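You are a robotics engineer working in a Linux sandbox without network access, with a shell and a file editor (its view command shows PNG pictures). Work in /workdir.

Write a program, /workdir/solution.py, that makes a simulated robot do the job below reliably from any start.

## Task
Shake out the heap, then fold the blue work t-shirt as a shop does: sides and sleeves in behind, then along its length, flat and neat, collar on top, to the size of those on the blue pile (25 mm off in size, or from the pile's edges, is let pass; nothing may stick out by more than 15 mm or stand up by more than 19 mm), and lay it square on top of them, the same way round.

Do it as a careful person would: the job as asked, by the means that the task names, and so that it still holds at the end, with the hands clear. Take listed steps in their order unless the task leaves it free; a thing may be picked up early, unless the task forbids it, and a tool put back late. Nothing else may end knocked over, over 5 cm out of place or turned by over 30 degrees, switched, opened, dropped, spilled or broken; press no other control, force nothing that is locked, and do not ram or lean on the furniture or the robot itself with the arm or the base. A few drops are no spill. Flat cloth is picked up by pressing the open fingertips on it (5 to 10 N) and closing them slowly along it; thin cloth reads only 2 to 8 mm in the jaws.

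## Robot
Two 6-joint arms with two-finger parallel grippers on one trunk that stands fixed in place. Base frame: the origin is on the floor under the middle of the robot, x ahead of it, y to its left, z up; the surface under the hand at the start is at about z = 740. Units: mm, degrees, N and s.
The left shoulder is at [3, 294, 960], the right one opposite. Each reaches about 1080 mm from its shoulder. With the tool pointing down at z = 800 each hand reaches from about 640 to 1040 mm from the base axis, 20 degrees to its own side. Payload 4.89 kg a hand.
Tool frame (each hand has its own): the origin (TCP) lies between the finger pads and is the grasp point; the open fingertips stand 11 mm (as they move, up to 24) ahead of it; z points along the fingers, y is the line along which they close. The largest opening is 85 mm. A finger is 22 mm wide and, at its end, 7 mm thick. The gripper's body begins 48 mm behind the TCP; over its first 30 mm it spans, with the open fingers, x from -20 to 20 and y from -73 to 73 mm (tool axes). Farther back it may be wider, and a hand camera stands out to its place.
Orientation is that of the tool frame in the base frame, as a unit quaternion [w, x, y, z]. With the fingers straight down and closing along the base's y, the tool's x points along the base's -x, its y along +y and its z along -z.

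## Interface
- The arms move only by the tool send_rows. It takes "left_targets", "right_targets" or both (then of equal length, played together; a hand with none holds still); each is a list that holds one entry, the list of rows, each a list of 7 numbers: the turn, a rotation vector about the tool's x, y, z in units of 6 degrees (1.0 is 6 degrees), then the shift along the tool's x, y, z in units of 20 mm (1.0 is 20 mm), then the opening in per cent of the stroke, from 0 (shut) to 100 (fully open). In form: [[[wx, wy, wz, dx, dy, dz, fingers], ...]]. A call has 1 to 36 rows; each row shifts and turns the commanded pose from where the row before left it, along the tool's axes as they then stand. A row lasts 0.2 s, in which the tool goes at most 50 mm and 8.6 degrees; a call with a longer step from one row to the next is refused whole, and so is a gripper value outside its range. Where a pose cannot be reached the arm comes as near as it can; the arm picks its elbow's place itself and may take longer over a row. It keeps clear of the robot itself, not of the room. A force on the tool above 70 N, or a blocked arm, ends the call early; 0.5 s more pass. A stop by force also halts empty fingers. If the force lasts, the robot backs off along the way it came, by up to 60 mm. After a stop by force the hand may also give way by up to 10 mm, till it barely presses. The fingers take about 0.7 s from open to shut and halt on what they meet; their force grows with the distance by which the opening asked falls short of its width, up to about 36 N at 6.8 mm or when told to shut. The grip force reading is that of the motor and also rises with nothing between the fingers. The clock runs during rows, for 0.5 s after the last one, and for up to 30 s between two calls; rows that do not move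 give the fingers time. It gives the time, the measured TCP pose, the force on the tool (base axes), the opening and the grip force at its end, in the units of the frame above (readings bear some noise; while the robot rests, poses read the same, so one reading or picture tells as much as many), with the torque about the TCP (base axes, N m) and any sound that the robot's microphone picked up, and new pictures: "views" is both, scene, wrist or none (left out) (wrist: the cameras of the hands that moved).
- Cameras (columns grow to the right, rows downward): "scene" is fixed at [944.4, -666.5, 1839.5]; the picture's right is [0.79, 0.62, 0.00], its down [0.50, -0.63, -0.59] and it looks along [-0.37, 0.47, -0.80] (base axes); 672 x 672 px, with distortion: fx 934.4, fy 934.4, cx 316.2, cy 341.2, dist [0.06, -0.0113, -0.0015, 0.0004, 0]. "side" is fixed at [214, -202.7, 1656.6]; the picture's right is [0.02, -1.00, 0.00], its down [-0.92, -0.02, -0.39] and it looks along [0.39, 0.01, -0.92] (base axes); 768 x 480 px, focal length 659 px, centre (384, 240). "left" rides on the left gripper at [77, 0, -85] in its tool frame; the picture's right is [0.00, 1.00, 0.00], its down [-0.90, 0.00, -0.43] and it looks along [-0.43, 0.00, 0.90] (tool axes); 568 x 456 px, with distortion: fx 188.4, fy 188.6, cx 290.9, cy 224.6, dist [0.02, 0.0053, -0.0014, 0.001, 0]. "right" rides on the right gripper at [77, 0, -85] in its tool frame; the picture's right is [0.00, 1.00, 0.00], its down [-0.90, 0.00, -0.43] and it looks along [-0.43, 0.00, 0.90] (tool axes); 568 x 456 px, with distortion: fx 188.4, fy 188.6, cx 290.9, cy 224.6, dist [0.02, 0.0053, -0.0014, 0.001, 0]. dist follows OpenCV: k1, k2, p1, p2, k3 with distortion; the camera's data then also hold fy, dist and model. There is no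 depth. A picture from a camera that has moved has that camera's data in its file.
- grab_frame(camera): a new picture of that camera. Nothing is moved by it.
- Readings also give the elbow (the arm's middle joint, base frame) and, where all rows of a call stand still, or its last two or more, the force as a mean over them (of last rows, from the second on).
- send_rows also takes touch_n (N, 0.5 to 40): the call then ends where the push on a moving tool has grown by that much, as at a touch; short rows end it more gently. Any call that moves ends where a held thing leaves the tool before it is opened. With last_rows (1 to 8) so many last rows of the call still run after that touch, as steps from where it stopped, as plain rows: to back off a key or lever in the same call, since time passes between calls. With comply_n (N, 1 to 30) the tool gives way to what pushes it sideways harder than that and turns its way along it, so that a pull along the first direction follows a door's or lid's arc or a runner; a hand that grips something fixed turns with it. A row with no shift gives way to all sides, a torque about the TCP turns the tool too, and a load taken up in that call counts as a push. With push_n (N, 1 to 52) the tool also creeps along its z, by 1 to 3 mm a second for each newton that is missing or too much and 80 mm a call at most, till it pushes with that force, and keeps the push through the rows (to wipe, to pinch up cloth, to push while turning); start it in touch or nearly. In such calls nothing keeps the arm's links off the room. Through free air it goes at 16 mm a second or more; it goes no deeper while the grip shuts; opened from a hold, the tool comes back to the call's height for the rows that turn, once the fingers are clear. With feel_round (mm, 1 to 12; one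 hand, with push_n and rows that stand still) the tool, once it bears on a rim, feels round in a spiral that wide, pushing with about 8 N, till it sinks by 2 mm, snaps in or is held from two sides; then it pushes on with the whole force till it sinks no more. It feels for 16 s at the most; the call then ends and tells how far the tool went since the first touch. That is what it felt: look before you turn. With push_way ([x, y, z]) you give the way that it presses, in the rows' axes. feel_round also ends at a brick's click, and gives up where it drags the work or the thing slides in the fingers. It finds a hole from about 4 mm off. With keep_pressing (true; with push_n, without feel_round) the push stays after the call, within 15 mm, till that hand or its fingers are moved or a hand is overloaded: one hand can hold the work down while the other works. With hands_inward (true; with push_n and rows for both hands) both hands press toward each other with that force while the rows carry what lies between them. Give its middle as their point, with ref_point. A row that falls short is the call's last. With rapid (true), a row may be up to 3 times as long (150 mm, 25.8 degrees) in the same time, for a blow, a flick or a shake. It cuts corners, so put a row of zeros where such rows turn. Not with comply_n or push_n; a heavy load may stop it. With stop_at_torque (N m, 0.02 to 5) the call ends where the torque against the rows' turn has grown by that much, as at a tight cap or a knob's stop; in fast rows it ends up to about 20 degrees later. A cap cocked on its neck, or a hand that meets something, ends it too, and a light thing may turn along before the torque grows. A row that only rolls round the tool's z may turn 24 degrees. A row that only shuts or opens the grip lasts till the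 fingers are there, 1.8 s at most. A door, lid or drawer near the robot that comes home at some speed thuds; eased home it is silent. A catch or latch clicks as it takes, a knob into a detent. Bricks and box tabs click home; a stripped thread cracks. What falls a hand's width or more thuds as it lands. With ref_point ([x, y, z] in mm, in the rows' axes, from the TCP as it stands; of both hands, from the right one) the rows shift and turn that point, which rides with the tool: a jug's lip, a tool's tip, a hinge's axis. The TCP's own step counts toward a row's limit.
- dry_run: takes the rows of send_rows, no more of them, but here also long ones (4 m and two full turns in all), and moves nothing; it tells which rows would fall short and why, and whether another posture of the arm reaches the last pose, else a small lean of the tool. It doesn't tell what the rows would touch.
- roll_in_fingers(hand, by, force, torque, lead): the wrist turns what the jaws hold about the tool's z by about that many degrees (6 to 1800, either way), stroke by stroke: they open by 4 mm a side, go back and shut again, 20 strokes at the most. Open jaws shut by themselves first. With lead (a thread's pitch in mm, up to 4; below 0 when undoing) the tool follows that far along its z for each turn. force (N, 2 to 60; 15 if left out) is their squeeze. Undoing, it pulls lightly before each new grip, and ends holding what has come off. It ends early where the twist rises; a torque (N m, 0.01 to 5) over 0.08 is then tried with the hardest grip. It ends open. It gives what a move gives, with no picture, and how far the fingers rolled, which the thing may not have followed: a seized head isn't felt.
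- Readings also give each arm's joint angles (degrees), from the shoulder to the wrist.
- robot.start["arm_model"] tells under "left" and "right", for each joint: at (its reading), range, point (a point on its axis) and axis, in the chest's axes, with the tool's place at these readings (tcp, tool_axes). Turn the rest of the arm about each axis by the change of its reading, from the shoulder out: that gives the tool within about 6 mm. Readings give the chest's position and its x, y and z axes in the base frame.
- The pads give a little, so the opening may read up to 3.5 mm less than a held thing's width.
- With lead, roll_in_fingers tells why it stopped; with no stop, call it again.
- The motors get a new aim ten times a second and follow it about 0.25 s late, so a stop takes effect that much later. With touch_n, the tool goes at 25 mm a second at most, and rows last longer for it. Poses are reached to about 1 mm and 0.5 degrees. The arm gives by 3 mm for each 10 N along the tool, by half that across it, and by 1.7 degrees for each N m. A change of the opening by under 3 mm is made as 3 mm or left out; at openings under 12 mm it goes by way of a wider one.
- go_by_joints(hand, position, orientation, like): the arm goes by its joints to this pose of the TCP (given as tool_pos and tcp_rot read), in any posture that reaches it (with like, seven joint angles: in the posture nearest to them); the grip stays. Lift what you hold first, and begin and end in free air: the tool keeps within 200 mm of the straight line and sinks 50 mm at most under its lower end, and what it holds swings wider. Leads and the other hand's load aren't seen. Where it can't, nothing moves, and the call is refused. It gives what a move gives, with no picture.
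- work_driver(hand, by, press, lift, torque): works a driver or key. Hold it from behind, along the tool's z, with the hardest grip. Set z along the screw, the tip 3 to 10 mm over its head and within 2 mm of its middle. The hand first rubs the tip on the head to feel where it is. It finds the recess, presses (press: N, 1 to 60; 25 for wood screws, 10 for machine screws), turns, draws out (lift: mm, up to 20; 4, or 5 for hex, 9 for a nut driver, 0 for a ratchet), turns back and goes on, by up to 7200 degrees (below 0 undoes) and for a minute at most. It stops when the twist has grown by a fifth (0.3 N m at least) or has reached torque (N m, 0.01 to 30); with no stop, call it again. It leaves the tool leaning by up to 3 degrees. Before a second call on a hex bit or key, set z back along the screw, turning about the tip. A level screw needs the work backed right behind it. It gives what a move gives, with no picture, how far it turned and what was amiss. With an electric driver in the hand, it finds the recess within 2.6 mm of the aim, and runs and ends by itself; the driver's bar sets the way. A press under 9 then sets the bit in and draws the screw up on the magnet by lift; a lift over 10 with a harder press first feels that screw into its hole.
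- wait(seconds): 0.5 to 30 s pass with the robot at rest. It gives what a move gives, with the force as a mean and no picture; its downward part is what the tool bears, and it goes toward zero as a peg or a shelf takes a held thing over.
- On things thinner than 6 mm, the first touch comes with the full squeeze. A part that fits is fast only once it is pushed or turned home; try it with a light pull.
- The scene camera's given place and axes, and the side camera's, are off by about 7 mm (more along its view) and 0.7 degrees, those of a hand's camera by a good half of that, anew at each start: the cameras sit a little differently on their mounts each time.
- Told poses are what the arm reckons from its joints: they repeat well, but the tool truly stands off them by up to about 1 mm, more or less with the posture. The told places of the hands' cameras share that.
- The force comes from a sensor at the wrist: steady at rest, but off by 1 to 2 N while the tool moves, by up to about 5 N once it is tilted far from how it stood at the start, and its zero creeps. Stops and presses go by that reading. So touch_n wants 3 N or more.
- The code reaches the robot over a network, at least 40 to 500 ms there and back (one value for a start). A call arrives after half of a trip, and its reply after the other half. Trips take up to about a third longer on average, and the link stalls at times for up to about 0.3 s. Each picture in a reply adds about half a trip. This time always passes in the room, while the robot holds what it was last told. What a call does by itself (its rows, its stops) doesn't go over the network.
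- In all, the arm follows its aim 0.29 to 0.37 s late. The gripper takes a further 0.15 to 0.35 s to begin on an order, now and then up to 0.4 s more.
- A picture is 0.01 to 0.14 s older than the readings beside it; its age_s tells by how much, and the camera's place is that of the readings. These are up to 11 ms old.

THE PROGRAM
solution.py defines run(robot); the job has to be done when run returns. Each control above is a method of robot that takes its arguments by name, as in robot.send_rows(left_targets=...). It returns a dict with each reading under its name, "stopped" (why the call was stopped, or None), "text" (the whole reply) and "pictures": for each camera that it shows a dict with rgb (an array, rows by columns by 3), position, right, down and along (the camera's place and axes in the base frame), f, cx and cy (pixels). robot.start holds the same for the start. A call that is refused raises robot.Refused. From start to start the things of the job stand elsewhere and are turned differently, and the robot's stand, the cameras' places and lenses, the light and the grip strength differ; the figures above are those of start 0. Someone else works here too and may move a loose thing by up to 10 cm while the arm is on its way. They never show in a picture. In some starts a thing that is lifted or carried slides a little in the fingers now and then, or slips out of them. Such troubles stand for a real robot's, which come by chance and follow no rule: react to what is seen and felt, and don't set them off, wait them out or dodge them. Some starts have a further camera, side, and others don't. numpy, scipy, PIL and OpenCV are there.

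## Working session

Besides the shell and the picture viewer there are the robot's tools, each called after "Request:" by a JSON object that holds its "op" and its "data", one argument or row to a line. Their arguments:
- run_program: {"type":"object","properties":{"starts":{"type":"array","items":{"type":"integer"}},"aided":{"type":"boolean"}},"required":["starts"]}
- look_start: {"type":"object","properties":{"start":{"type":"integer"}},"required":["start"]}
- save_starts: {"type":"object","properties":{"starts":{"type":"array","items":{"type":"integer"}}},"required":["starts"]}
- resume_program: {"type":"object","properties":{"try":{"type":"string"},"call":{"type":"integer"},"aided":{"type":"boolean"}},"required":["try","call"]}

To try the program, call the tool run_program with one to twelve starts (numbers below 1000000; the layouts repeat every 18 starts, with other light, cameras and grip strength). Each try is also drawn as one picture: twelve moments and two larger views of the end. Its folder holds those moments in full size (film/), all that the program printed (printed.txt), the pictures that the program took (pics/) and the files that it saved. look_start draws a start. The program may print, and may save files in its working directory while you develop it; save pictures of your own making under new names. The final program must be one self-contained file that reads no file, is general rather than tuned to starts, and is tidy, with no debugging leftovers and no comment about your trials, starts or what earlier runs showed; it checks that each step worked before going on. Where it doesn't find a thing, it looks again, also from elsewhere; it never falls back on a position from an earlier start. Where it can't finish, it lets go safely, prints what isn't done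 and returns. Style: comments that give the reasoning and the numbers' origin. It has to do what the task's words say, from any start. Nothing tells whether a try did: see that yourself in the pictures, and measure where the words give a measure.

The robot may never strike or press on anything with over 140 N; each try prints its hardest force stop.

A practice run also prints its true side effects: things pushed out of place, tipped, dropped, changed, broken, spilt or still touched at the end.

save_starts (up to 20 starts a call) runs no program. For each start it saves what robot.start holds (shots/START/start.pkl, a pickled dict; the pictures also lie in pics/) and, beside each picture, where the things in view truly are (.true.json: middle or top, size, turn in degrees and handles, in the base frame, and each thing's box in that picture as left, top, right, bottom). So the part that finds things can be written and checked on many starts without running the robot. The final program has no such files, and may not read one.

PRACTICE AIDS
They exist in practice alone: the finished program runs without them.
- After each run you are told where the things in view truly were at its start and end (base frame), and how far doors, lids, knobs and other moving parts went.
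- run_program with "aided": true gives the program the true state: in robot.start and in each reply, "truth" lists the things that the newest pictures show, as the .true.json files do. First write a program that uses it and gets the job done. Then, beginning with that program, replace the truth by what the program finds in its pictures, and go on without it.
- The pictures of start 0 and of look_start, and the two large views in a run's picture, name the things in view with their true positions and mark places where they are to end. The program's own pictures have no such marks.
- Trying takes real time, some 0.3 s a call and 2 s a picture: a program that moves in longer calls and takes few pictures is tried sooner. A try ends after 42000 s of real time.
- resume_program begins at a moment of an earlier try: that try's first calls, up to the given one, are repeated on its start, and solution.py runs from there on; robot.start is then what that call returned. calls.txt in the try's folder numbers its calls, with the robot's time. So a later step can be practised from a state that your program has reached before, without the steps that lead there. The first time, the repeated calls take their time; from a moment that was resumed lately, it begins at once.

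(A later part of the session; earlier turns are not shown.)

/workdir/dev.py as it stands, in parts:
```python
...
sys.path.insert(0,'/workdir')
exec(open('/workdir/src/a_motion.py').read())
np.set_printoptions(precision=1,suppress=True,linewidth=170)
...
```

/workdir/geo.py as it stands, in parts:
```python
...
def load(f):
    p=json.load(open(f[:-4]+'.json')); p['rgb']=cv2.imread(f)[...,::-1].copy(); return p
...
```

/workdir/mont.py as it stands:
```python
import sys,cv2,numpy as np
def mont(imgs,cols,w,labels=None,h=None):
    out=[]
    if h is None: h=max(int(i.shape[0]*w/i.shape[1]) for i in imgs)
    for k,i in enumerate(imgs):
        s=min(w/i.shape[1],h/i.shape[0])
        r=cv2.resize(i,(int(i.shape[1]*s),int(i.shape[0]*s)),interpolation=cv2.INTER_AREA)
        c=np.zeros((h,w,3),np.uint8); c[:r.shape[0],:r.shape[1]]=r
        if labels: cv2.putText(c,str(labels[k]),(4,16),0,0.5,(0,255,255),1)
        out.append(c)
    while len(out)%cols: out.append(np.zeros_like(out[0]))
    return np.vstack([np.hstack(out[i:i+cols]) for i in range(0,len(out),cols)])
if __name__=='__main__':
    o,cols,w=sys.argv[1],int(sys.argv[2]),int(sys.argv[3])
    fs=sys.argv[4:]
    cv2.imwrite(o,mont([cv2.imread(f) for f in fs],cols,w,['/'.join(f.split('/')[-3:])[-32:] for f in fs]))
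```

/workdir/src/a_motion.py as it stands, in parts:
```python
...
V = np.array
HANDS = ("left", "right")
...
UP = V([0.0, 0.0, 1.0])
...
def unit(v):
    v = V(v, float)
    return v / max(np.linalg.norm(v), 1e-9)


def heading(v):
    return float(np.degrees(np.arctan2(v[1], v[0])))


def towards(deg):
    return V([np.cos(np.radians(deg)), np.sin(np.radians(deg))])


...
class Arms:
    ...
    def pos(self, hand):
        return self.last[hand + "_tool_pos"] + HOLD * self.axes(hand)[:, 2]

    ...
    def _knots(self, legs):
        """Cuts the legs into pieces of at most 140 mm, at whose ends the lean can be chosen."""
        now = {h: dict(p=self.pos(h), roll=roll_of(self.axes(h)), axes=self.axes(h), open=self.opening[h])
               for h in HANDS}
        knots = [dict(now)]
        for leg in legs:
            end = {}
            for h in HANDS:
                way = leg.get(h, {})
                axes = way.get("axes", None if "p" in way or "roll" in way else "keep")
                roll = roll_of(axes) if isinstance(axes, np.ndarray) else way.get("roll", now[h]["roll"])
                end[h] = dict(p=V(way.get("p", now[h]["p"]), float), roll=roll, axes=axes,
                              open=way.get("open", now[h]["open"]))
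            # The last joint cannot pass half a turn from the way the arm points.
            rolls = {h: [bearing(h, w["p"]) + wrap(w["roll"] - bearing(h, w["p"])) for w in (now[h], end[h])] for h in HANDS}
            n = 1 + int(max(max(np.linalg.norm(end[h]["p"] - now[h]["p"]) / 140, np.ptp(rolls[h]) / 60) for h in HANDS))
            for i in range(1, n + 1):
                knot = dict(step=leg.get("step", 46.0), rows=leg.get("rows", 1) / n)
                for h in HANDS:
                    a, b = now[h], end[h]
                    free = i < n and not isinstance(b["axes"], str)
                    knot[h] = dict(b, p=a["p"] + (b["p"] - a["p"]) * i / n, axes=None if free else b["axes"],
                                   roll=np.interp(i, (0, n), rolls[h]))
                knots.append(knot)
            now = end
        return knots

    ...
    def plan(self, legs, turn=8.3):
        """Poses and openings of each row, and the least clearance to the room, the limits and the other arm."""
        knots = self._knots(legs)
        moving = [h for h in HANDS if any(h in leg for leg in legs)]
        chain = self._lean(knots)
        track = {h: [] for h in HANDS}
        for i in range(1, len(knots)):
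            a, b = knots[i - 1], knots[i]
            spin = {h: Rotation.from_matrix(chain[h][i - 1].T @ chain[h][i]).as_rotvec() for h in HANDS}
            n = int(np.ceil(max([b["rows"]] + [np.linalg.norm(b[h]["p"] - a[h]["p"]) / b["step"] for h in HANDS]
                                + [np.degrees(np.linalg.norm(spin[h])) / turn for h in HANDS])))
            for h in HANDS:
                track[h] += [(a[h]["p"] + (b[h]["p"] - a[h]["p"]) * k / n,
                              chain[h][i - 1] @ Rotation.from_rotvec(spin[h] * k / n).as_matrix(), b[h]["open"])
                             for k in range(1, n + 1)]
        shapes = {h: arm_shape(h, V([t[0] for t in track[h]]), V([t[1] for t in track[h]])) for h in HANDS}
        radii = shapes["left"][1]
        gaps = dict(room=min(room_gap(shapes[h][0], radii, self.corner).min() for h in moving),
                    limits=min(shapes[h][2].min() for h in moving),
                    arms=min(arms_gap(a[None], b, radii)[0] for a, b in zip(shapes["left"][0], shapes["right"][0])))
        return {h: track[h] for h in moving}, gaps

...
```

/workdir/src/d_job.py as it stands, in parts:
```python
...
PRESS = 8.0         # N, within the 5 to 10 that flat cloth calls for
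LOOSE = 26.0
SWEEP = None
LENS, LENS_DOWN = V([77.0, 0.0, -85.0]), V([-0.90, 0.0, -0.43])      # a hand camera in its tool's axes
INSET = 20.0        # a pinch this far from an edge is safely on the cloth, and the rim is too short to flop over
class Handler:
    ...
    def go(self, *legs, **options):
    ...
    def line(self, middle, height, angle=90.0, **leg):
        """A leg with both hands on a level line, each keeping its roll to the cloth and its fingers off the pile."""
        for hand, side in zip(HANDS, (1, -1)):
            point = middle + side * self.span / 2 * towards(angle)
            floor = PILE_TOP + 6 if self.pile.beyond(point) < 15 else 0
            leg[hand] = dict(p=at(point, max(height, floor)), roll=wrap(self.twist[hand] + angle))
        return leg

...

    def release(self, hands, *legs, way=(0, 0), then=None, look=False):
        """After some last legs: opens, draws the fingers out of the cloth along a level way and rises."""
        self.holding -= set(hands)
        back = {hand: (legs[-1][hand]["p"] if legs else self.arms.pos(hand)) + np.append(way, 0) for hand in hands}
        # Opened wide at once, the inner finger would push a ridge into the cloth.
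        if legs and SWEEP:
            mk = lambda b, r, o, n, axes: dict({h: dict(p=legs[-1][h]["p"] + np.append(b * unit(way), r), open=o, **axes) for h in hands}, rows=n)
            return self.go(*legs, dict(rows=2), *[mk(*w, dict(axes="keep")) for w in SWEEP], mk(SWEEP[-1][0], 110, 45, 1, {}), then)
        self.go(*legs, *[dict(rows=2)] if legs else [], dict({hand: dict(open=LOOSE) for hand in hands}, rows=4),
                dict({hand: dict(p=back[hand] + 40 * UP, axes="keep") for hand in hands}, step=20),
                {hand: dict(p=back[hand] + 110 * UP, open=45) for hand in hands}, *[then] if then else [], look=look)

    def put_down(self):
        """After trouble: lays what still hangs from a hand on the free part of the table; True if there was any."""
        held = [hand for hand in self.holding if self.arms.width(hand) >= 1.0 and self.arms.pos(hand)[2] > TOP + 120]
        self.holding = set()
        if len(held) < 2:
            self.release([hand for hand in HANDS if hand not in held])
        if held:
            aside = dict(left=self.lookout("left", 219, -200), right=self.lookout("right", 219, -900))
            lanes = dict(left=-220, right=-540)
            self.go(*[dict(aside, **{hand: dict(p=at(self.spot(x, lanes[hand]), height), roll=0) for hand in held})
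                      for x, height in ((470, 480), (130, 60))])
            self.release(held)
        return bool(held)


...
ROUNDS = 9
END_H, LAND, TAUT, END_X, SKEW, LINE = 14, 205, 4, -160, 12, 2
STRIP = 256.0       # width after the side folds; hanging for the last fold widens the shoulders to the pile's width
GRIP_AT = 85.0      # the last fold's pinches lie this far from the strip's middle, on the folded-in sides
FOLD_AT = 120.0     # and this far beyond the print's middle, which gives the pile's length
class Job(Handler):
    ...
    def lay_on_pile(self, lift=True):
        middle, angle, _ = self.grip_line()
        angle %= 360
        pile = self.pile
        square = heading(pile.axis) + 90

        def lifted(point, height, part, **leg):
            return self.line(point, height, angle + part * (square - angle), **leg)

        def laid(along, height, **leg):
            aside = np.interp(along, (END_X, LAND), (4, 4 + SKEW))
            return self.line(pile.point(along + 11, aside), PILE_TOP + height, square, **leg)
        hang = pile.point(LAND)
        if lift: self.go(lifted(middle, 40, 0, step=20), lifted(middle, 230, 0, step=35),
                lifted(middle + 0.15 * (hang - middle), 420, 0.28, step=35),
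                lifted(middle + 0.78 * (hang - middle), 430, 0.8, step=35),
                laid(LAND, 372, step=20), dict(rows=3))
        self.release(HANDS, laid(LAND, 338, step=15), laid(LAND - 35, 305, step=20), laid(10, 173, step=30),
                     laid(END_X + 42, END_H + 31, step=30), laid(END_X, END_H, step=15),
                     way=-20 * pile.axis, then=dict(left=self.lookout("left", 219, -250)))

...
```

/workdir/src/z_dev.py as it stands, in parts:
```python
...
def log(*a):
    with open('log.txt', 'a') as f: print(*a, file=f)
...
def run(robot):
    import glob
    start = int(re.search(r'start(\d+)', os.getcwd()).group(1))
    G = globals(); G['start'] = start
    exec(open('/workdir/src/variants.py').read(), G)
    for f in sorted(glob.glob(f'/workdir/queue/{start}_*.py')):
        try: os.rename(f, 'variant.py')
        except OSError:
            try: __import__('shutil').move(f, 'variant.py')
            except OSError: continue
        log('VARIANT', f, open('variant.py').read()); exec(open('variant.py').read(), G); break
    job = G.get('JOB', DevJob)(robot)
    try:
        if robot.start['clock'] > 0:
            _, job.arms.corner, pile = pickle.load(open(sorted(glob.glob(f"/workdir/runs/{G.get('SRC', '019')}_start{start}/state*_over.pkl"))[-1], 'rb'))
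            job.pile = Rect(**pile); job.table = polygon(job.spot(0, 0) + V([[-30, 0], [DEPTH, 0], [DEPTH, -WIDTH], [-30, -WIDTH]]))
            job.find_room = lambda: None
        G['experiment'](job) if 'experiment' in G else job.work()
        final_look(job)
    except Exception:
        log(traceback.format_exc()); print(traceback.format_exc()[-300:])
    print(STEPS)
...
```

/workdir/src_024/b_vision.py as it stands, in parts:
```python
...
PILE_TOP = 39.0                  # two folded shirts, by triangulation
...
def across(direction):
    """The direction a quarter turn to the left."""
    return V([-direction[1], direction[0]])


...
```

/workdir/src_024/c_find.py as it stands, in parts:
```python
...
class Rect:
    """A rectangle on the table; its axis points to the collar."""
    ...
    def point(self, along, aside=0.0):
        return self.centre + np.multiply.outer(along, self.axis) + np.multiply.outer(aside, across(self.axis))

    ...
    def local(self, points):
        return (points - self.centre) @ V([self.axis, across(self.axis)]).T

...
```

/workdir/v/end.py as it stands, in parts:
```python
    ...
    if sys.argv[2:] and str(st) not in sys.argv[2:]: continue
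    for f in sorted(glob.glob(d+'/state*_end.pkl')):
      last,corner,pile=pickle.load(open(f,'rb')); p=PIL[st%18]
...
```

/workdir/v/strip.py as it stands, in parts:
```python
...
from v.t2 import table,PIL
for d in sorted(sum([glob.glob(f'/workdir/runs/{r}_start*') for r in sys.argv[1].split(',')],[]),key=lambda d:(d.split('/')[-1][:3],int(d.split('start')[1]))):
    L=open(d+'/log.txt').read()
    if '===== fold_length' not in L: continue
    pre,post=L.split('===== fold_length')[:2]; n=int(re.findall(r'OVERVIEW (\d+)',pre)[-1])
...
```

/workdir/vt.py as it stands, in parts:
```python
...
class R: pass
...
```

```bash
cd /workdir && cp -r src src_034 && tail -n3 runs/030_start*/variant.py | grep -v '^$' | paste - - | cut -c1-150; python - <<'EOF'
import re
p='src/d_job.py'; s=open(p).read()
s=s.replace("LOOSE = 26.0\nSWEEP = None\n","")
a=s.index("    def release("); b=s.index("    def put_down")
s=s[:a]+'''    def release(self, hands, *legs, opening=26, way=(0, 0), then=None, look=False):
        """After some last legs: opens a little, draws the fingers out of the cloth along a level way and rises."""
        self.holding -= set(hands)
        back = {hand: (legs[-1][hand]["p"] if legs else self.arms.pos(hand)) + np.append(way, 0) for hand in hands}
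        cloth = dict(stiff=legs[-1].get("stiff", 0)) if legs else {}
        # Opened wide at once, the inner finger would push a ridge into the cloth.
        self.go(*legs, *[dict(cloth, rows=2)] if legs else [], dict({hand: dict(open=opening) for hand in hands}, rows=4, **cloth),
                dict({hand: dict(p=back[hand] + 38 * UP, axes="keep") for hand in hands}, step=20, **cloth),
                {hand: dict(p=back[hand] + 110 * UP, open=45) for hand in hands}, then or dict(rows=0), look=look)

'''+s[b:]
s=s.replace("END_H, LAND, TAUT, END_X, SKEW, LINE = 14, 205, 4, -160, 12, 2","END_H, LAND, TAUT, END_X, TURN, LINE, STIFF = 27, 198, 4, -160, 2, -3, 16")
s=s.replace("STRIP = 256.0 ","STRIP = 280.0 ").replace("GRIP_AT = 85.0 ","GRIP_AT = 78.0 ")
s=s.replace('''        square = heading(pile.axis) + 90
''','''        square = heading(pile.axis) + 90 + TURN
''').replace('''            aside = np.interp(along, (END_X, LAND), (4, 4 + SKEW))
            return self.line(pile.point(along + 11, aside), PILE_TOP + height, square, **leg)''','''            aside = 2 + (along - END_X) * np.radians(TURN)
            return self.line(pile.point(along + 11, aside), PILE_TOP + height, square, stiff=STIFF, **leg)''')
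s=s.replace("way=-20 * pile.axis, then=","opening=16, way=-20 * pile.axis, then=")
open(p,'w').write(s)
p='src/a_motion.py'; s=open(p).read()
s=s.replace('''knot = dict(step=leg.get("step", 46.0), rows=leg.get("rows", 1) / n)''','''knot = dict(step=leg.get("step", 46.0), rows=leg.get("rows", 1) / n, stiff=leg.get("stiff", 0))''')
s=s.replace('''            a, b = knots[i - 1], knots[i]
''','''            a, b = knots[i - 1], knots[i]
            for h in HANDS:
                # Thick cloth stands out stiffly before it bends; a lean toward its faces must not shift that bend.
                face = np.append(towards(b[h]["roll"] + 90), 0)
                b[h]["p"] = b[h]["p"] - b["stiff"] * (chain[h][i][:, 2] @ face) * face
''')
open(p,'w').write(s)
EOF
python build.py; for i in 0 2 4 11 12 16; do python fake.py 5 $i > /tmp/l_$i.txt 2>&1 & done; wait; cat /tmp/l_{0,2,4,11,12,16}.txt | cut -c1-150
```

```text
==> runs/030_start20/variant.py <==	STRIP=268.;GRIP_AT=92
==> runs/030_start32/variant.py <==	STRIP=276.;GRIP_AT=86
==> runs/030_start40/variant.py <==	STRIP=268.;GRIP_AT=84;LINE=-5;SKEW=5
==> runs/030_start45/variant.py <==	STRIP=276.;GRIP_AT=92;LINE=-5;SKEW=5
==> runs/030_start52/variant.py <==	STRIP=268.;GRIP_AT=92;LINE=-5;SKEW=5
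==> runs/030_start66/variant.py <==	STRIP=268.;GRIP_AT=84
0 clock 181.2 flat [  15. -350.] -10
    fold_sides      NEAR left rack row 12 ball 26 23 [ 344.6  -39.9 1119.8]
2 clock 182.6 flat [  90. -360.] -5
4 clock 184.8 flat [  30. -350.] -10
    lay_flat      NEAR left rack row 12 ball 14 24 [ 310.2  -47.3 1305.2]
    fold_sides      NEAR left bike row 17 ball 6 20 [-383.4   -5.1 1346.8]
11 clock 187.8 flat [  60. -350.] -10
    lay_flat      NEAR left rack row 11 ball 14 25 [ 335.6  -62.6 1293.9]
12 clock 186.8 flat [  60. -310.] -15
    lay_flat      NEAR left rack row 2 ball 10 20 [ 341.3  -55.4 1096.9]
    lay_flat      NEAR left rack row 9 ball 14 19 [ 326.8  -52.6 1314.8]
16 clock 186.6 flat [  60. -360.] -5
```

```bash
cd /workdir && rm -f queue/*; i=0; for s in 54 55 56 57 58 59 60 62 63 65 68 71; do L=$((i%2?190:203)); if [ $(((i/2)%2)) = 0 ]; then X="STRIP=278.;GRIP_AT=74"; else X="STRIP=282.;GRIP_AT=81"; fi; echo "$X;LAND=$L" > queue/${s}_a.py; i=$((i+1)); done; cat queue/*
```

```text
STRIP=278.;GRIP_AT=74;LAND=203
STRIP=278.;GRIP_AT=74;LAND=190
STRIP=282.;GRIP_AT=81;LAND=203
STRIP=282.;GRIP_AT=81;LAND=190
STRIP=278.;GRIP_AT=74;LAND=203
STRIP=278.;GRIP_AT=74;LAND=190
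STRIP=282.;GRIP_AT=81;LAND=203
STRIP=282.;GRIP_AT=81;LAND=190
STRIP=278.;GRIP_AT=74;LAND=203
STRIP=278.;GRIP_AT=74;LAND=190
STRIP=282.;GRIP_AT=81;LAND=203
STRIP=282.;GRIP_AT=81;LAND=190
```

Request:
{"op": "run_program", "data": {
  "starts": [54,55,56,57,58,59,60,62,63,65,68,71],
  "aided": true
}}

```text
start 54: the program ran to its end; ended at 222 s after 59 calls; force stops 0; side effects: none; picture: runs/035_start54/film.png
truly, at the start (base frame, mm): blue work t-shirt middle [522.0, -169.0, 780.0], its own corners (two of the hem, then the upper outer ends) [[414.0, -121.0, 742.0], [540.0, -155.0, 741.0], [390.0, -234.0, 741.0], [477.0, -79.0, 741.0]], the middle of its top edge [639.0, -238.0, 745.0], 13% lying open; folded blue work t-shirt middle [537.0, -449.0, 769.0], turned -95.0 degrees; folded blue work t-shirt middle [541.0, -464.0, 749.0], turned -98.0 degrees
truly, at the end (base frame, mm): blue work t-shirt middle [528.0, -444.0, 792.0], its own corners (two of the hem, then the upper outer ends) [[642.0, -384.0, 787.0], [614.0, -482.0, 795.0], [621.0, -454.0, 780.0], [629.0, -479.0, 801.0]], the middle of its top edge [730.0, -459.0, 771.0], 32% lying open; folded blue work t-shirt middle [537.0, -450.0, 769.0], turned -96.0 degrees; folded blue work t-shirt middle [541.0, -464.0, 749.0], turned -98.0 degrees
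['spread', 'shake_an', 'shake_an', 'lay_flat', 'fold_sid', 'fold_len']

start 55: the program ran to its end; ended at 227 s after 59 calls; force stops 0; side effects: none; picture: runs/035_start55/film.png
truly, at the start (base frame, mm): blue work t-shirt middle [704.0, 53.0, 780.0], its own corners (two of the hem, then the upper outer ends) [[587.0, 36.0, 742.0], [711.0, 74.0, 742.0], [628.0, -72.0, 741.0], [617.0, 105.0, 741.0]], the middle of its top edge [840.0, 58.0, 745.0], 13% lying open; folded blue work t-shirt middle [619.0, -309.0, 769.0], turned -92.0 degrees; folded blue work t-shirt middle [625.0, -320.0, 749.0], turned -94.0 degrees
truly, at the end (base frame, mm): blue work t-shirt middle [594.0, -313.0, 794.0], its own corners (two of the hem, then the upper outer ends) [[683.0, -258.0, 783.0], [700.0, -401.0, 788.0], [704.0, -382.0, 783.0], [684.0, -268.0, 782.0]], the middle of its top edge [768.0, -301.0, 781.0], 30% lying open; folded blue work t-shirt middle [619.0, -309.0, 769.0], turned -92.0 degrees; folded blue work t-shirt middle [625.0, -320.0, 749.0], turned -94.0 degrees
['spread', 'shake_an', 'shake_an', 'lay_flat', 'fold_sid', 'fold_len']

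start 56: the program ran to its end; ended at 232 s after 59 calls; force stops 0; side effects: none; picture: runs/035_start56/film.png
truly, at the start (base frame, mm): blue work t-shirt middle [492.0, 78.0, 780.0], its own corners (two of the hem, then the upper outer ends) [[373.0, 85.0, 742.0], [503.0, 97.0, 742.0], [391.0, -29.0, 741.0], [418.0, 146.0, 741.0]], the middle of its top edge [625.0, 54.0, 745.0], 13% lying open; folded blue work t-shirt middle [409.0, -303.0, 769.0], turned -94.0 degrees; folded blue work t-shirt middle [414.0, -316.0, 749.0], turned -96.0 degrees
truly, at the end (base frame, mm): blue work t-shirt middle [391.0, -309.0, 793.0], its own corners (two of the hem, then the upper outer ends) [[491.0, -220.0, 789.0], [492.0, -401.0, 787.0], [487.0, -410.0, 790.0], [492.0, -273.0, 788.0]], the middle of its top edge [595.0, -331.0, 780.0], 33% lying open; folded blue work t-shirt middle [409.0, -303.0, 769.0], turned -94.0 degrees; folded blue work t-shirt middle [414.0, -316.0, 749.0], turned -96.0 degrees
['spread', 'shake_an', 'shake_an', 'lay_flat', 'fold_sid', 'fold_len']

start 57: the program ran to its end; ended at 223 s after 59 calls; force stops 0; side effects: none; picture: runs/035_start57/film.png
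truly, at the start (base frame, mm): blue work t-shirt middle [557.0, 41.0, 780.0], its own corners (two of the hem, then the upper outer ends) [[440.0, 61.0, 742.0], [570.0, 59.0, 742.0], [445.0, -54.0, 741.0], [490.0, 117.0, 741.0]], the middle of its top edge [687.0, 3.0, 745.0], 13% lying open; folded blue work t-shirt middle [555.0, -354.0, 769.0], turned -89.0 degrees; folded blue work t-shirt middle [561.0, -361.0, 749.0], turned -92.0 degrees
truly, at the end (base frame, mm): blue work t-shirt middle [530.0, -355.0, 793.0], its own corners (two of the hem, then the upper outer ends) [[625.0, -293.0, 784.0], [628.0, -425.0, 786.0], [627.0, -379.0, 781.0], [624.0, -315.0, 780.0]], the middle of its top edge [713.0, -338.0, 781.0], 31% lying open; folded blue work t-shirt middle [555.0, -354.0, 769.0], turned -89.0 degrees; folded blue work t-shirt middle [561.0, -361.0, 749.0], turned -92.0 degrees
['spread', 'shake_an', 'shake_an', 'lay_flat', 'fold_sid', 'fold_len']

start 58: the program ran to its end; ended at 189 s after 50 calls; force stops 0; side effects: none; picture: runs/035_start58/film.png
truly, at the start (base frame, mm): blue work t-shirt middle [540.0, -83.0, 780.0], its own corners (two of the hem, then the upper outer ends) [[421.0, -80.0, 742.0], [550.0, -64.0, 741.0], [442.0, -194.0, 741.0], [463.0, -17.0, 741.0]], the middle of its top edge [674.0, -103.0, 745.0], 13% lying open; folded blue work t-shirt middle [496.0, -375.0, 769.0], turned -90.0 degrees; folded blue work t-shirt middle [502.0, -384.0, 749.0], turned -93.0 degrees
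truly, at the end (base frame, mm): blue work t-shirt middle [468.0, -372.0, 793.0], its own corners (two of the hem, then the upper outer ends) [[579.0, -322.0, 790.0], [594.0, -426.0, 783.0], [548.0, -355.0, 787.0], [548.0, -405.0, 797.0]], the middle of its top edge [663.0, -370.0, 781.0], 29% lying open; folded blue work t-shirt middle [496.0, -375.0, 769.0], turned -90.0 degrees; folded blue work t-shirt middle [502.0, -384.0, 749.0], turned -93.0 degrees
['spread', 'shake_an', 'lay_flat', 'fold_sid', 'fold_len']

start 59: the program ran to its end; ended at 190 s after 50 calls; force stops 0; side effects: none; picture: runs/035_start59/film.png
truly, at the start (base frame, mm): blue work t-shirt middle [532.0, -194.0, 780.0], its own corners (two of the hem, then the upper outer ends) [[413.0, -200.0, 742.0], [541.0, -174.0, 741.0], [444.0, -312.0, 741.0], [450.0, -134.0, 741.0]], the middle of its top edge [667.0, -202.0, 745.0], 13% lying open; folded blue work t-shirt middle [530.0, -496.0, 769.0], turned -88.0 degrees; folded blue work t-shirt middle [536.0, -502.0, 749.0], turned -91.0 degrees
truly, at the end (base frame, mm): blue work t-shirt middle [510.0, -486.0, 792.0], its own corners (two of the hem, then the upper outer ends) [[607.0, -417.0, 793.0], [625.0, -532.0, 786.0], [598.0, -492.0, 797.0], [596.0, -464.0, 798.0]], the middle of its top edge [698.0, -466.0, 781.0], 31% lying open; folded blue work t-shirt middle [529.0, -496.0, 769.0], turned -88.0 degrees; folded blue work t-shirt middle [536.0, -502.0, 749.0], turned -91.0 degrees
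['spread', 'shake_an', 'lay_flat', 'fold_sid', 'fold_len']

start 60: the program ran to its end; ended at 182 s after 50 calls; force stops 0; side effects: none; picture: runs/035_start60/film.png
truly, at the start (base frame, mm): blue work t-shirt middle [679.0, 20.0, 780.0], its own corners (two of the hem, then the upper outer ends) [[562.0, 46.0, 742.0], [692.0, 37.0, 741.0], [562.0, -70.0, 741.0], [616.0, 99.0, 741.0]], the middle of its top edge [806.0, -24.0, 745.0], 13% lying open; folded blue work t-shirt middle [629.0, -303.0, 769.0], turned -95.0 degrees; folded blue work t-shirt middle [633.0, -317.0, 749.0], turned -98.0 degrees
truly, at the end (base frame, mm): blue work t-shirt middle [607.0, -288.0, 790.0], its own corners (two of the hem, then the upper outer ends) [[734.0, -222.0, 787.0], [722.0, -411.0, 793.0], [694.0, -312.0, 785.0], [697.0, -286.0, 794.0]], the middle of its top edge [797.0, -297.0, 781.0], 32% lying open; folded blue work t-shirt middle [629.0, -303.0, 769.0], turned -95.0 degrees; folded blue work t-shirt middle [633.0, -317.0, 749.0], turned -98.0 degrees
['spread', 'shake_an', 'lay_flat', 'fold_sid', 'fold_len']

start 62: the program ran to its end; ended at 233 s after 59 calls; force stops 0; side effects: none; picture: runs/035_start62/film.png
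truly, at the start (base frame, mm): blue work t-shirt middle [689.0, 22.0, 780.0], its own corners (two of the hem, then the upper outer ends) [[584.0, 78.0, 742.0], [707.0, 35.0, 742.0], [553.0, -34.0, 741.0], [650.0, 115.0, 741.0]], the middle of its top edge [801.0, -55.0, 745.0], 13% lying open; folded blue work t-shirt middle [590.0, -349.0, 769.0], turned -77.0 degrees; folded blue work t-shirt middle [594.0, -350.0, 749.0], turned -80.0 degrees
truly, at the end (base frame, mm): blue work t-shirt middle [558.0, -355.0, 791.0], its own corners (two of the hem, then the upper outer ends) [[639.0, -283.0, 792.0], [680.0, -400.0, 786.0], [646.0, -350.0, 790.0], [650.0, -314.0, 787.0]], the middle of its top edge [758.0, -302.0, 781.0], 33% lying open; folded blue work t-shirt middle [590.0, -349.0, 769.0], turned -77.0 degrees; folded blue work t-shirt middle [594.0, -350.0, 749.0], turned -80.0 degrees
['spread', 'shake_an', 'shake_an', 'lay_flat', 'fold_sid', 'fold_len']

start 63: the program ran to its end; ended at 192 s after 50 calls; force stops 0; side effects: none; picture: runs/035_start63/film.png
truly, at the start (base frame, mm): blue work t-shirt middle [551.0, -105.0, 780.0], its own corners (two of the hem, then the upper outer ends) [[436.0, -74.0, 742.0], [565.0, -88.0, 741.0], [430.0, -190.0, 741.0], [491.0, -23.0, 741.0]], the middle of its top edge [677.0, -154.0, 745.0], 13% lying open; folded blue work t-shirt middle [523.0, -349.0, 769.0], turned -87.0 degrees; folded blue work t-shirt middle [528.0, -354.0, 749.0], turned -89.0 degrees
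truly, at the end (base frame, mm): blue work t-shirt middle [504.0, -344.0, 793.0], its own corners (two of the hem, then the upper outer ends) [[599.0, -271.0, 786.0], [612.0, -398.0, 785.0], [579.0, -359.0, 796.0], [610.0, -332.0, 790.0]], the middle of its top edge [702.0, -344.0, 781.0], 31% lying open; folded blue work t-shirt middle [523.0, -349.0, 769.0], turned -87.0 degrees; folded blue work t-shirt middle [528.0, -354.0, 749.0], turned -89.0 degrees
['spread', 'shake_an', 'lay_flat', 'fold_sid', 'fold_len']

start 65: the program ran to its end; ended at 197 s after 50 calls; force stops 0; side effects: none; picture: runs/035_start65/film.png
truly, at the start (base frame, mm): blue work t-shirt middle [454.0, -151.0, 780.0], its own corners (two of the hem, then the upper outer ends) [[335.0, -158.0, 742.0], [463.0, -131.0, 742.0], [366.0, -269.0, 741.0], [372.0, -92.0, 741.0]], the middle of its top edge [589.0, -159.0, 745.0], 13% lying open; folded blue work t-shirt middle [439.0, -493.0, 769.0], turned -89.0 degrees; folded blue work t-shirt middle [445.0, -500.0, 749.0], turned -92.0 degrees
truly, at the end (base frame, mm): blue work t-shirt middle [395.0, -493.0, 790.0], its own corners (two of the hem, then the upper outer ends) [[489.0, -442.0, 788.0], [503.0, -545.0, 784.0], [487.0, -492.0, 780.0], [509.0, -494.0, 791.0]], the middle of its top edge [592.0, -491.0, 781.0], 31% lying open; folded blue work t-shirt middle [439.0, -493.0, 769.0], turned -89.0 degrees; folded blue work t-shirt middle [445.0, -500.0, 749.0], turned -92.0 degrees
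['spread', 'shake_an', 'lay_flat', 'fold_sid', 'fold_len']

start 68: the program ran to its end; ended at 190 s after 50 calls; force stops 0; side effects: none; picture: runs/035_start68/film.png
truly, at the start (base frame, mm): blue work t-shirt middle [515.0, 39.0, 780.0], its own corners (two of the hem, then the upper outer ends) [[396.0, 34.0, 742.0], [524.0, 59.0, 742.0], [426.0, -78.0, 741.0], [434.0, 99.0, 741.0]], the middle of its top edge [650.0, 29.0, 745.0], 13% lying open; folded blue work t-shirt middle [468.0, -309.0, 769.0], turned -96.0 degrees; folded blue work t-shirt middle [472.0, -323.0, 749.0], turned -99.0 degrees
truly, at the end (base frame, mm): blue work t-shirt middle [456.0, -305.0, 792.0], its own corners (two of the hem, then the upper outer ends) [[579.0, -272.0, 790.0], [540.0, -406.0, 787.0], [541.0, -340.0, 783.0], [560.0, -300.0, 782.0]], the middle of its top edge [649.0, -316.0, 781.0], 32% lying open; folded blue work t-shirt middle [470.0, -310.0, 769.0], turned -97.0 degrees; folded blue work t-shirt middle [474.0, -323.0, 749.0], turned -99.0 degrees
['spread', 'shake_an', 'lay_flat', 'fold_sid', 'fold_len']

start 71: the program ran to its end; ended at 222 s after 59 calls; force stops 0; side effects: none; picture: runs/035_start71/film.png
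truly, at the start (base frame, mm): blue work t-shirt middle [664.0, 1.0, 780.0], its own corners (two of the hem, then the upper outer ends) [[557.0, 53.0, 742.0], [681.0, 14.0, 742.0], [529.0, -59.0, 741.0], [621.0, 93.0, 741.0]], the middle of its top edge [778.0, -72.0, 745.0], 13% lying open; folded blue work t-shirt middle [627.0, -258.0, 769.0], turned -99.0 degrees; folded blue work t-shirt middle [630.0, -268.0, 749.0], turned -102.0 degrees
truly, at the end (base frame, mm): blue work t-shirt middle [615.0, -252.0, 791.0], its own corners (two of the hem, then the upper outer ends) [[743.0, -168.0, 785.0], [705.0, -342.0, 786.0], [730.0, -305.0, 782.0], [710.0, -250.0, 798.0]], the middle of its top edge [816.0, -277.0, 777.0], 33% lying open; folded blue work t-shirt middle [627.0, -258.0, 769.0], turned -99.0 degrees; folded blue work t-shirt middle [630.0, -268.0, 749.0], turned -102.0 degrees
['spread', 'shake_an', 'shake_an', 'lay_flat', 'fold_sid', 'fold_len']
```

```bash
cd /workdir; python v/end.py 035 | cut -c1-220 | sed 's/ own.*//'
```

```text
035_start54 top 37.0 mid [-9, 5, 13] neck [193, 8, -8] corners [[170, 152, 9], [-169, 144, 27], [-176, -132, 15], [179, -137, 15]]
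035_start55 top 49.0 mid [-25, -5, 15] neck [149, 13, 2] corners [[164, -129, 2], [155, 113, 7], [-188, 116, 25], [-186, -154, 11]]
035_start56 top 44.0 mid [-18, -7, 14] neck [188, -15, 1] corners [[164, 128, 7], [-173, 147, 15], [-181, -154, 22], [162, -147, 11]]
035_start57 top 41.0 mid [-25, -1, 14] neck [158, 13, 2] corners [[153, -142, 10], [159, 128, 10], [-192, 126, 18], [-198, -145, 9]]
035_start58 top 38.0 mid [-28, 3, 14] neck [167, 5, 2] corners [[153, -128, 21], [143, 144, 11], [-196, 121, 22], [-193, -128, 10]]
035_start59 top 43.0 mid [-20, 11, 13] neck [169, 24, 2] corners [[159, -135, 6], [142, 159, 6], [-182, 140, 10], [-176, -134, 19]]
035_start60 top 35.0 mid [-23, 13, 11] neck [167, 21, 2] corners [[140, 175, -12], [-196, 141, 16], [-181, -124, 17], [145, -137, 4]]
035_start62 top 37.0 mid [-33, 1, 12] neck [174, 8, 2] corners [[146, -140, 13], [142, 154, -6], [-198, 140, 20], [-197, -145, 20]]
035_start63 top 39.0 mid [-19, 6, 14] neck [179, -4, 2] corners [[160, -117, 18], [154, 157, 10], [-181, 143, 21], [-182, -141, 3]]
035_start65 top 36.0 mid [-44, 1, 11] neck [153, -1, 2] corners [[141, -142, 7], [124, 163, -11], [-210, 128, -4], [-212, -134, 3]]
035_start68 top 45.0 mid [-12, 3, 13] neck [181, 12, 2] corners [[154, 158, -12], [-175, 132, 30], [-182, -135, 27], [141, -160, 6]]
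035_start71 top 37.0 mid [-13, 4, 12] neck [190, 11, -2] corners [[173, 143, 18], [-185, 139, 22], [-180, -142, 22], [170, -141, 24]]
```

View /workdir/v/e.png

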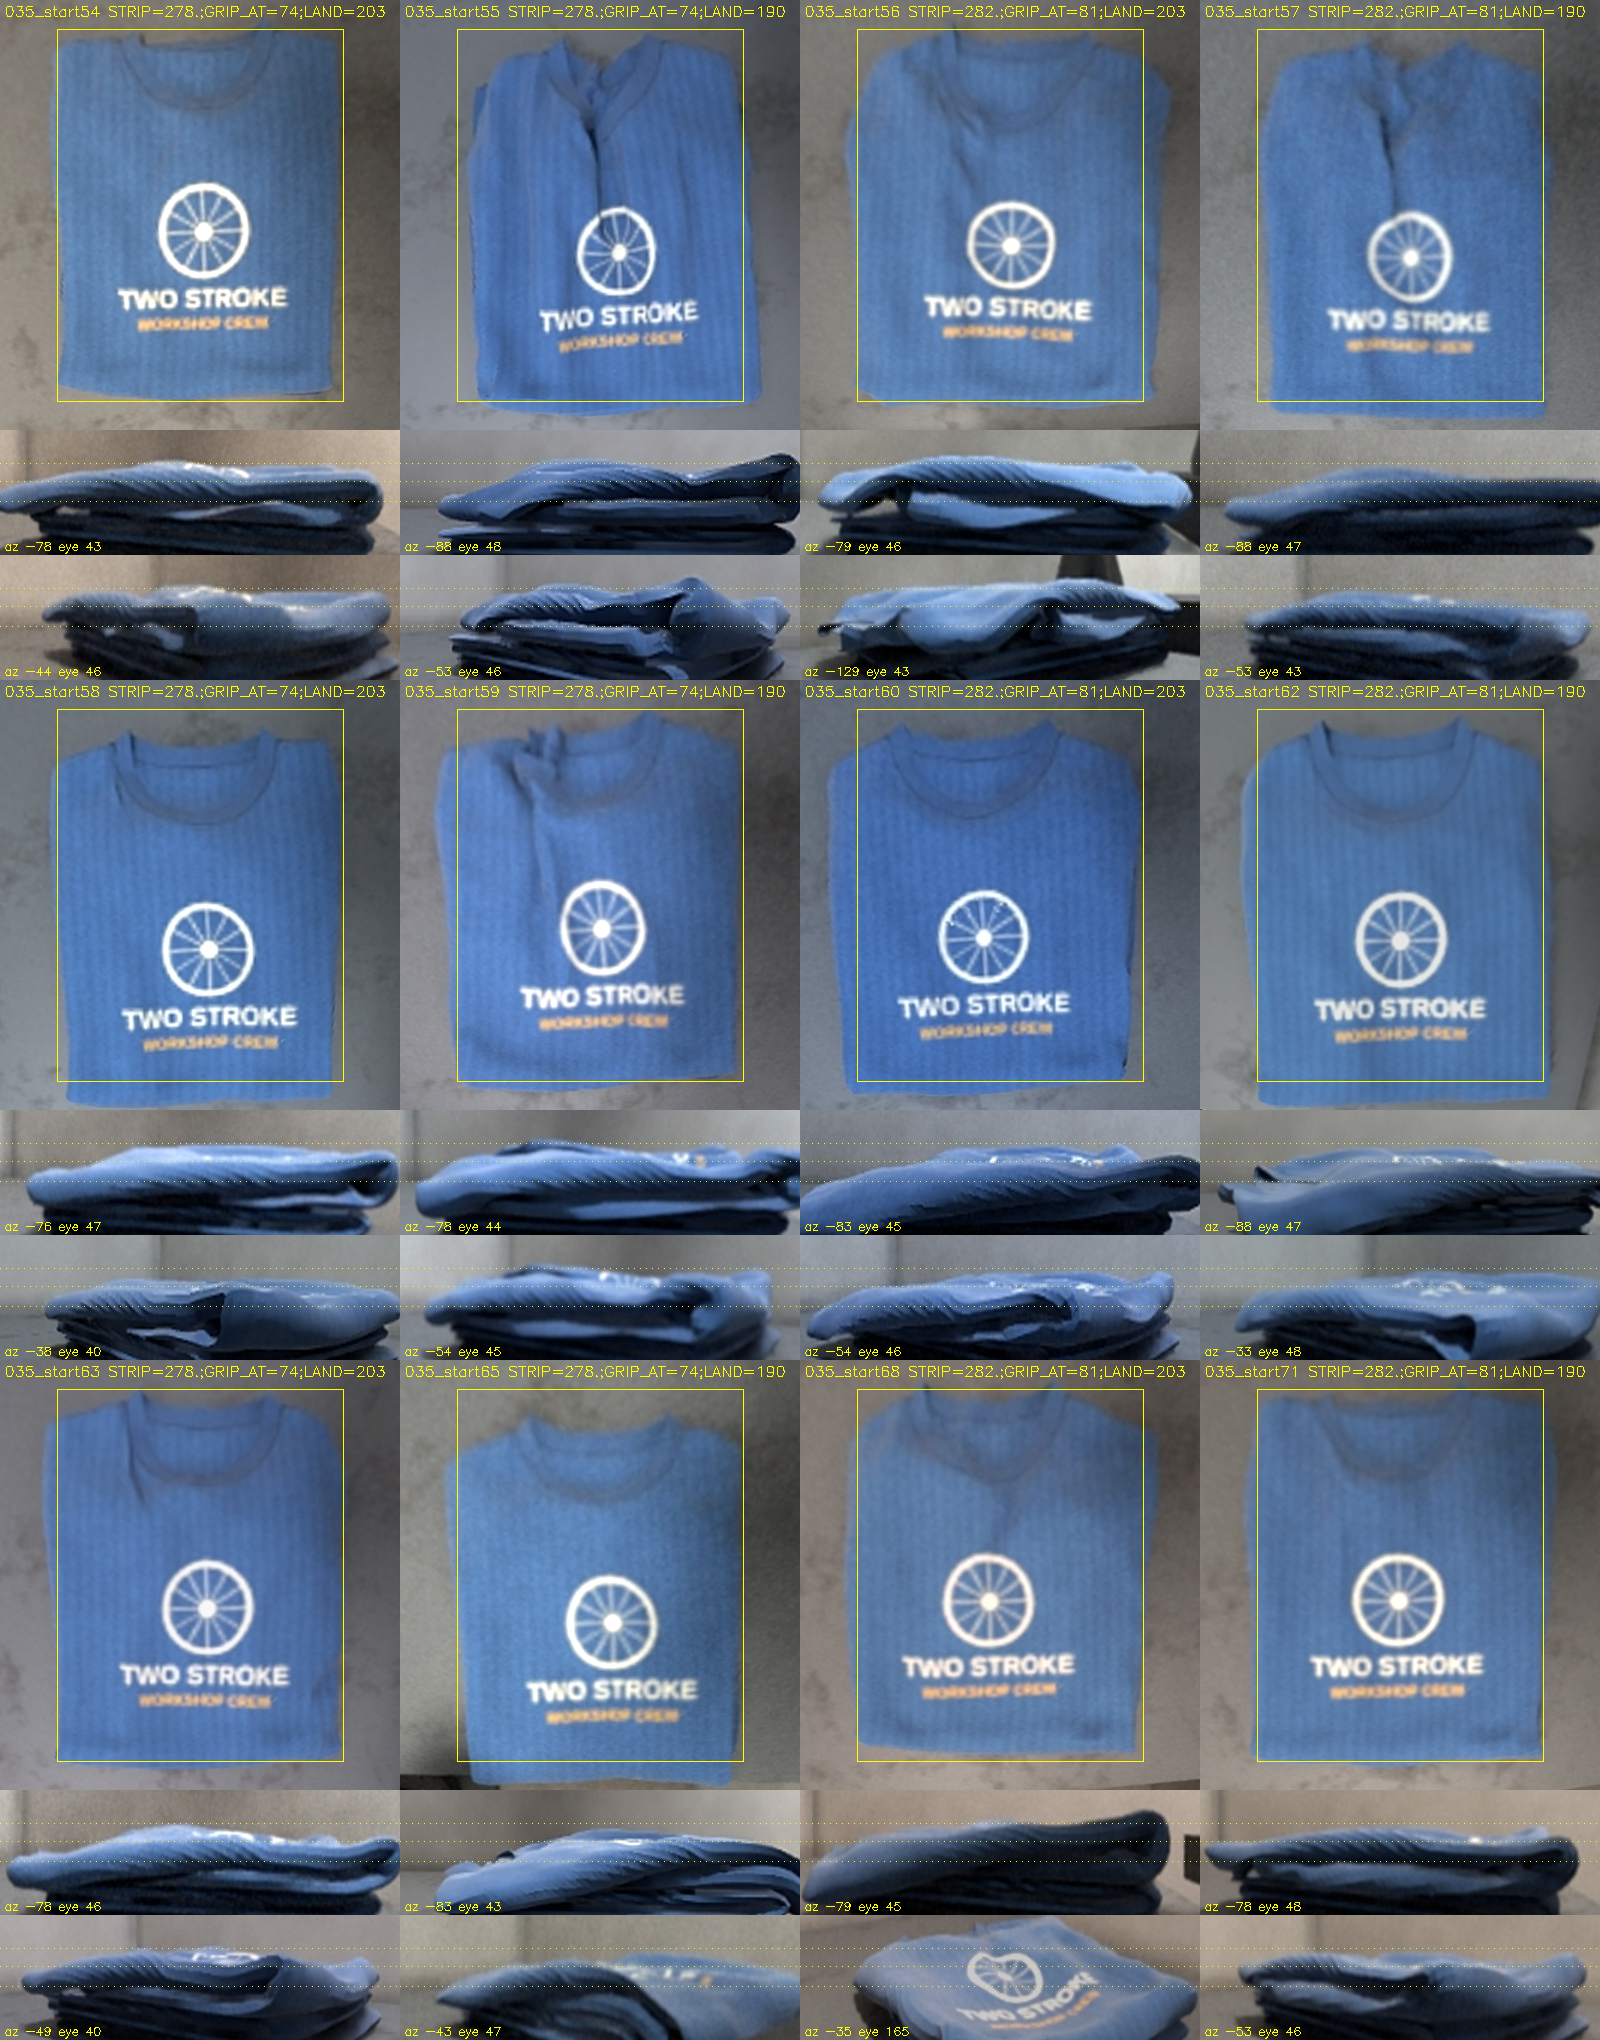

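```bash
cd /workdir && cat > v/len.py <<'EOF'
import sys,os,re; sys.path.insert(0,'/workdir')
from vt import *
from v.t2 import PIL
for d in sorted(sum([glob.glob(f'/workdir/runs/{r}_start*') for r in sys.argv[1].split(',')],[])):
    st=int(d.split('start')[1]); p=PIL[st%18]; R=Rect(p[:2],towards(p[2]+90),1,1)
    fs=sorted(glob.glob(d+'/state*_end.pkl'))
    if not fs: continue
    last,corner,pile=pickle.load(open(fs[-1],'rb'))
    o=[o for o in last['truth'] if o['name']=='blue work t-shirt'][0]
    c=V([R.local(V(q[:2])) for q in o['corners']]); near=c[c[:,0]<0]; far=c[c[:,0]>0]
    t=open(d+'/log.txt').read(); fl=t[t.rindex('===== fold_length'):]
    w=re.findall(r' w ([\d.]+)',fl); 
    strip=re.findall(r"'strip', array\(\[(.*?)\]\), ([-\d.]+), (\d+)",t)[-1]
    # truth just before the last fold
    so=pickle.load(open(sorted(glob.glob(d+'/state*_over.pkl'))[-1],'rb'))[0]; o0=[o for o in so['truth'] if o['name']=='blue work t-shirt'][0]
    pin=re.findall(r"array\(\[\s*([-\d.]+),?\s+([-\d.]+)\s*\]\)",re.findall(r'PINCH.*',fl)[0]); pin=V(pin,float)+corner
    ax=across(unit(pin[0]-pin[1])); ax=ax*np.sign(ax[1]); nk=V(o0['neck'][:2])-pin.mean(0)
    print(st,'pile est',R.local(pile['centre']).round(),round(heading(pile['axis'])-p[2]-90,1),'fold',near[:,0].mean().round(),near[:,1].mean().round(),'sh',far[:,0].mean().round(),far[:,1].mean().round(),'W',np.ptp(near[:,1]).round(),np.ptp(far[:,1]).round(),'neck',R.local(V(o['neck'][:2])).round(),'top',o['top_z']-779,'| strip',strip[1:],'top',o0['top_z']-740,'neck from pinch',round(nk@ax),round(nk@across(ax)),'w',w[6:8],len(re.findall('PINCH',fl)))
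EOF
python v/len.py 035; cat v/strip.py | head -30
```

```text
54 pile est [-9. -5.] -1.4 fold -173.0 6.0 sh 174.0 8.0 W 276.0 289.0 neck [193.   8.] top 37.0 | strip ('90.2', '273') top 29.0 neck from pinch 374 10 w ['7.5', '7.5'] 1
55 pile est [-14. -10.] 0.4 fold -187.0 -19.0 sh 159.0 -8.0 W 269.0 243.0 neck [149.  13.] top 49.0 | strip ('89.4', '283') top 28.0 neck from pinch 369 4 w ['6.4', '6.4'] 1
56 pile est [-11.  -4.] -0.0 fold -177.0 -3.0 sh 163.0 -10.0 W 301.0 275.0 neck [188. -15.] top 44.0 | strip ('90.2', '297') top 29.0 neck from pinch 366 -3 w ['6.4', '7.2'] 1
57 pile est [-16.  -7.] -0.3 fold -195.0 -9.0 sh 156.0 -7.0 W 271.0 270.0 neck [158.  13.] top 41.0 | strip ('89.4', '276') top 35.0 neck from pinch 367 4 w ['6.5', '6.5'] 1
58 pile est [-22.  -1.] -0.1 fold -194.0 -4.0 sh 148.0 8.0 W 249.0 272.0 neck [167.   5.] top 38.0 | strip ('89.8', '258') top 26.0 neck from pinch 362 -1 w ['7.6', '7.2'] 1
59 pile est [-11.  -2.] -0.3 fold -179.0 3.0 sh 151.0 12.0 W 274.0 294.0 neck [169.  24.] top 43.0 | strip ('90.9', '282') top 30.0 neck from pinch 366 1 w ['6.5', '6.5'] 1
60 pile est [-13.   4.] -0.3 fold -188.0 9.0 sh 143.0 19.0 W 266.0 312.0 neck [167.  21.] top 35.0 | strip ('90.1', '282') top 25.0 neck from pinch 358 -7 w ['6.8', '7.2'] 1
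62 pile est [-18.  -1.] 0.5 fold -197.0 -3.0 sh 144.0 7.0 W 285.0 294.0 neck [174.   8.] top 37.0 | strip ('90.1', '289') top 27.0 neck from pinch 376 0 w ['7.3', '6.5'] 1
63 pile est [-12.  -5.] -0.7 fold -181.0 1.0 sh 157.0 20.0 W 283.0 274.0 neck [179.  -4.] top 39.0 | strip ('89.6', '280') top 26.0 neck from pinch 366 -5 w ['7.6', '7.1'] 1
65 pile est [-10.  -3.] -0.7 fold -211.0 -3.0 sh 132.0 10.0 W 262.0 305.0 neck [153.  -1.] top 36.0 | strip ('90.3', '260') top 29.0 neck from pinch 368 -13 w ['6.8', '7.2'] 1
68 pile est [-7. -6.] -0.3 fold -178.0 -1.0 sh 147.0 -1.0 W 267.0 318.0 neck [181.  12.] top 45.0 | strip ('89.0', '277') top 36.0 neck from pinch 366 15 w ['6.8', '7.2'] 1
71 pile est [-12.  -5.] -0.7 fold -183.0 -2.0 sh 171.0 1.0 W 281.0 284.0 neck [190.  11.] top 37.0 | strip ('90.1', '291') top 29.0 neck from pinch 369 18 w ['6.1', '6.7'] 1
# usage: strip.py runs : the strip and the last fold's pinch, hang and end, across the strip (+ = left hand's side)
import sys,os,re; sys.path.insert(0,'/workdir')
from vt import *
from v.t2 import table,PIL
for d in sorted(sum([glob.glob(f'/workdir/runs/{r}_start*') for r in sys.argv[1].split(',')],[]),key=lambda d:(d.split('/')[-1][:3],int(d.split('start')[1]))):
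    L=open(d+'/log.txt').read()
    if '===== fold_length' not in L: continue
    pre,post=L.split('===== fold_length')[:2]; n=int(re.findall(r'OVERVIEW (\d+)',pre)[-1])
    if 'PINCH' not in post: continue
    last,corner,pile=pickle.load(open(f'{d}/state{n:02d}_over.pkl','rb')); A=arms_of(last); p=Rect(**pile)
    c=Cloth([View(last['pictures'][h],own_outline(A,h),3) for h in HANDS],table(corner),p); s=find_strip(c)
    o=[o for o in last['truth'] if 'work' in o['name']][0]; lat=lambda q: s.local(V(q)[...,:2])[...,1]
    post=post[post.index('PINCH'):]
    num=lambda t: V([float(x) for x in re.findall(r'-?\d+\.?\d*',t)])
    H={h:[(num(m[0]),float(m[1])) for m in re.findall(h+r' \[([^\]]*)\] err.* w (\S+)',post)] for h in HANDS}
    T=[(num(a).reshape(4,3),num(b)) for a,b in re.findall(r'truth (\[\[.*\]\]) neck (\[[^\]]*\])',post)]
    pin=[lat(H[h][0][0][:2]+corner) for h in HANDS]
    msg=f"{d[14:]:12s} W{s.width:.0f} print{lat(c.print_centre(c.mask)):+.0f} neck{lat(o['neck']):+.0f} hem {lat(o['own_corners'][0]):+.0f} {lat(o['own_corners'][1]):+.0f} pinch {pin[0]:+.0f} {pin[1]:+.0f} w {H['left'][1][1]} {H['right'][1][1]}"
    k=[i for i,q in enumerate(H['left']) if q[0][2]>300]
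    if k:
        i=k[0]; l,r=H['left'][i][0],H['right'][i][0]; G=Rect((l+r)[:2]/2,-across(unit((l-r)[:2])),0,0)
        msg+=f" | hang w {H['left'][i][1]} {H['right'][i][1]} neck {G.local(T[i][1][:2]).round()} hem {G.local(T[i][0][:2,:2])[:,1].round()} sl {G.local(T[i][0][2:,:2])[:,1].round()}"
    print(msg)
```

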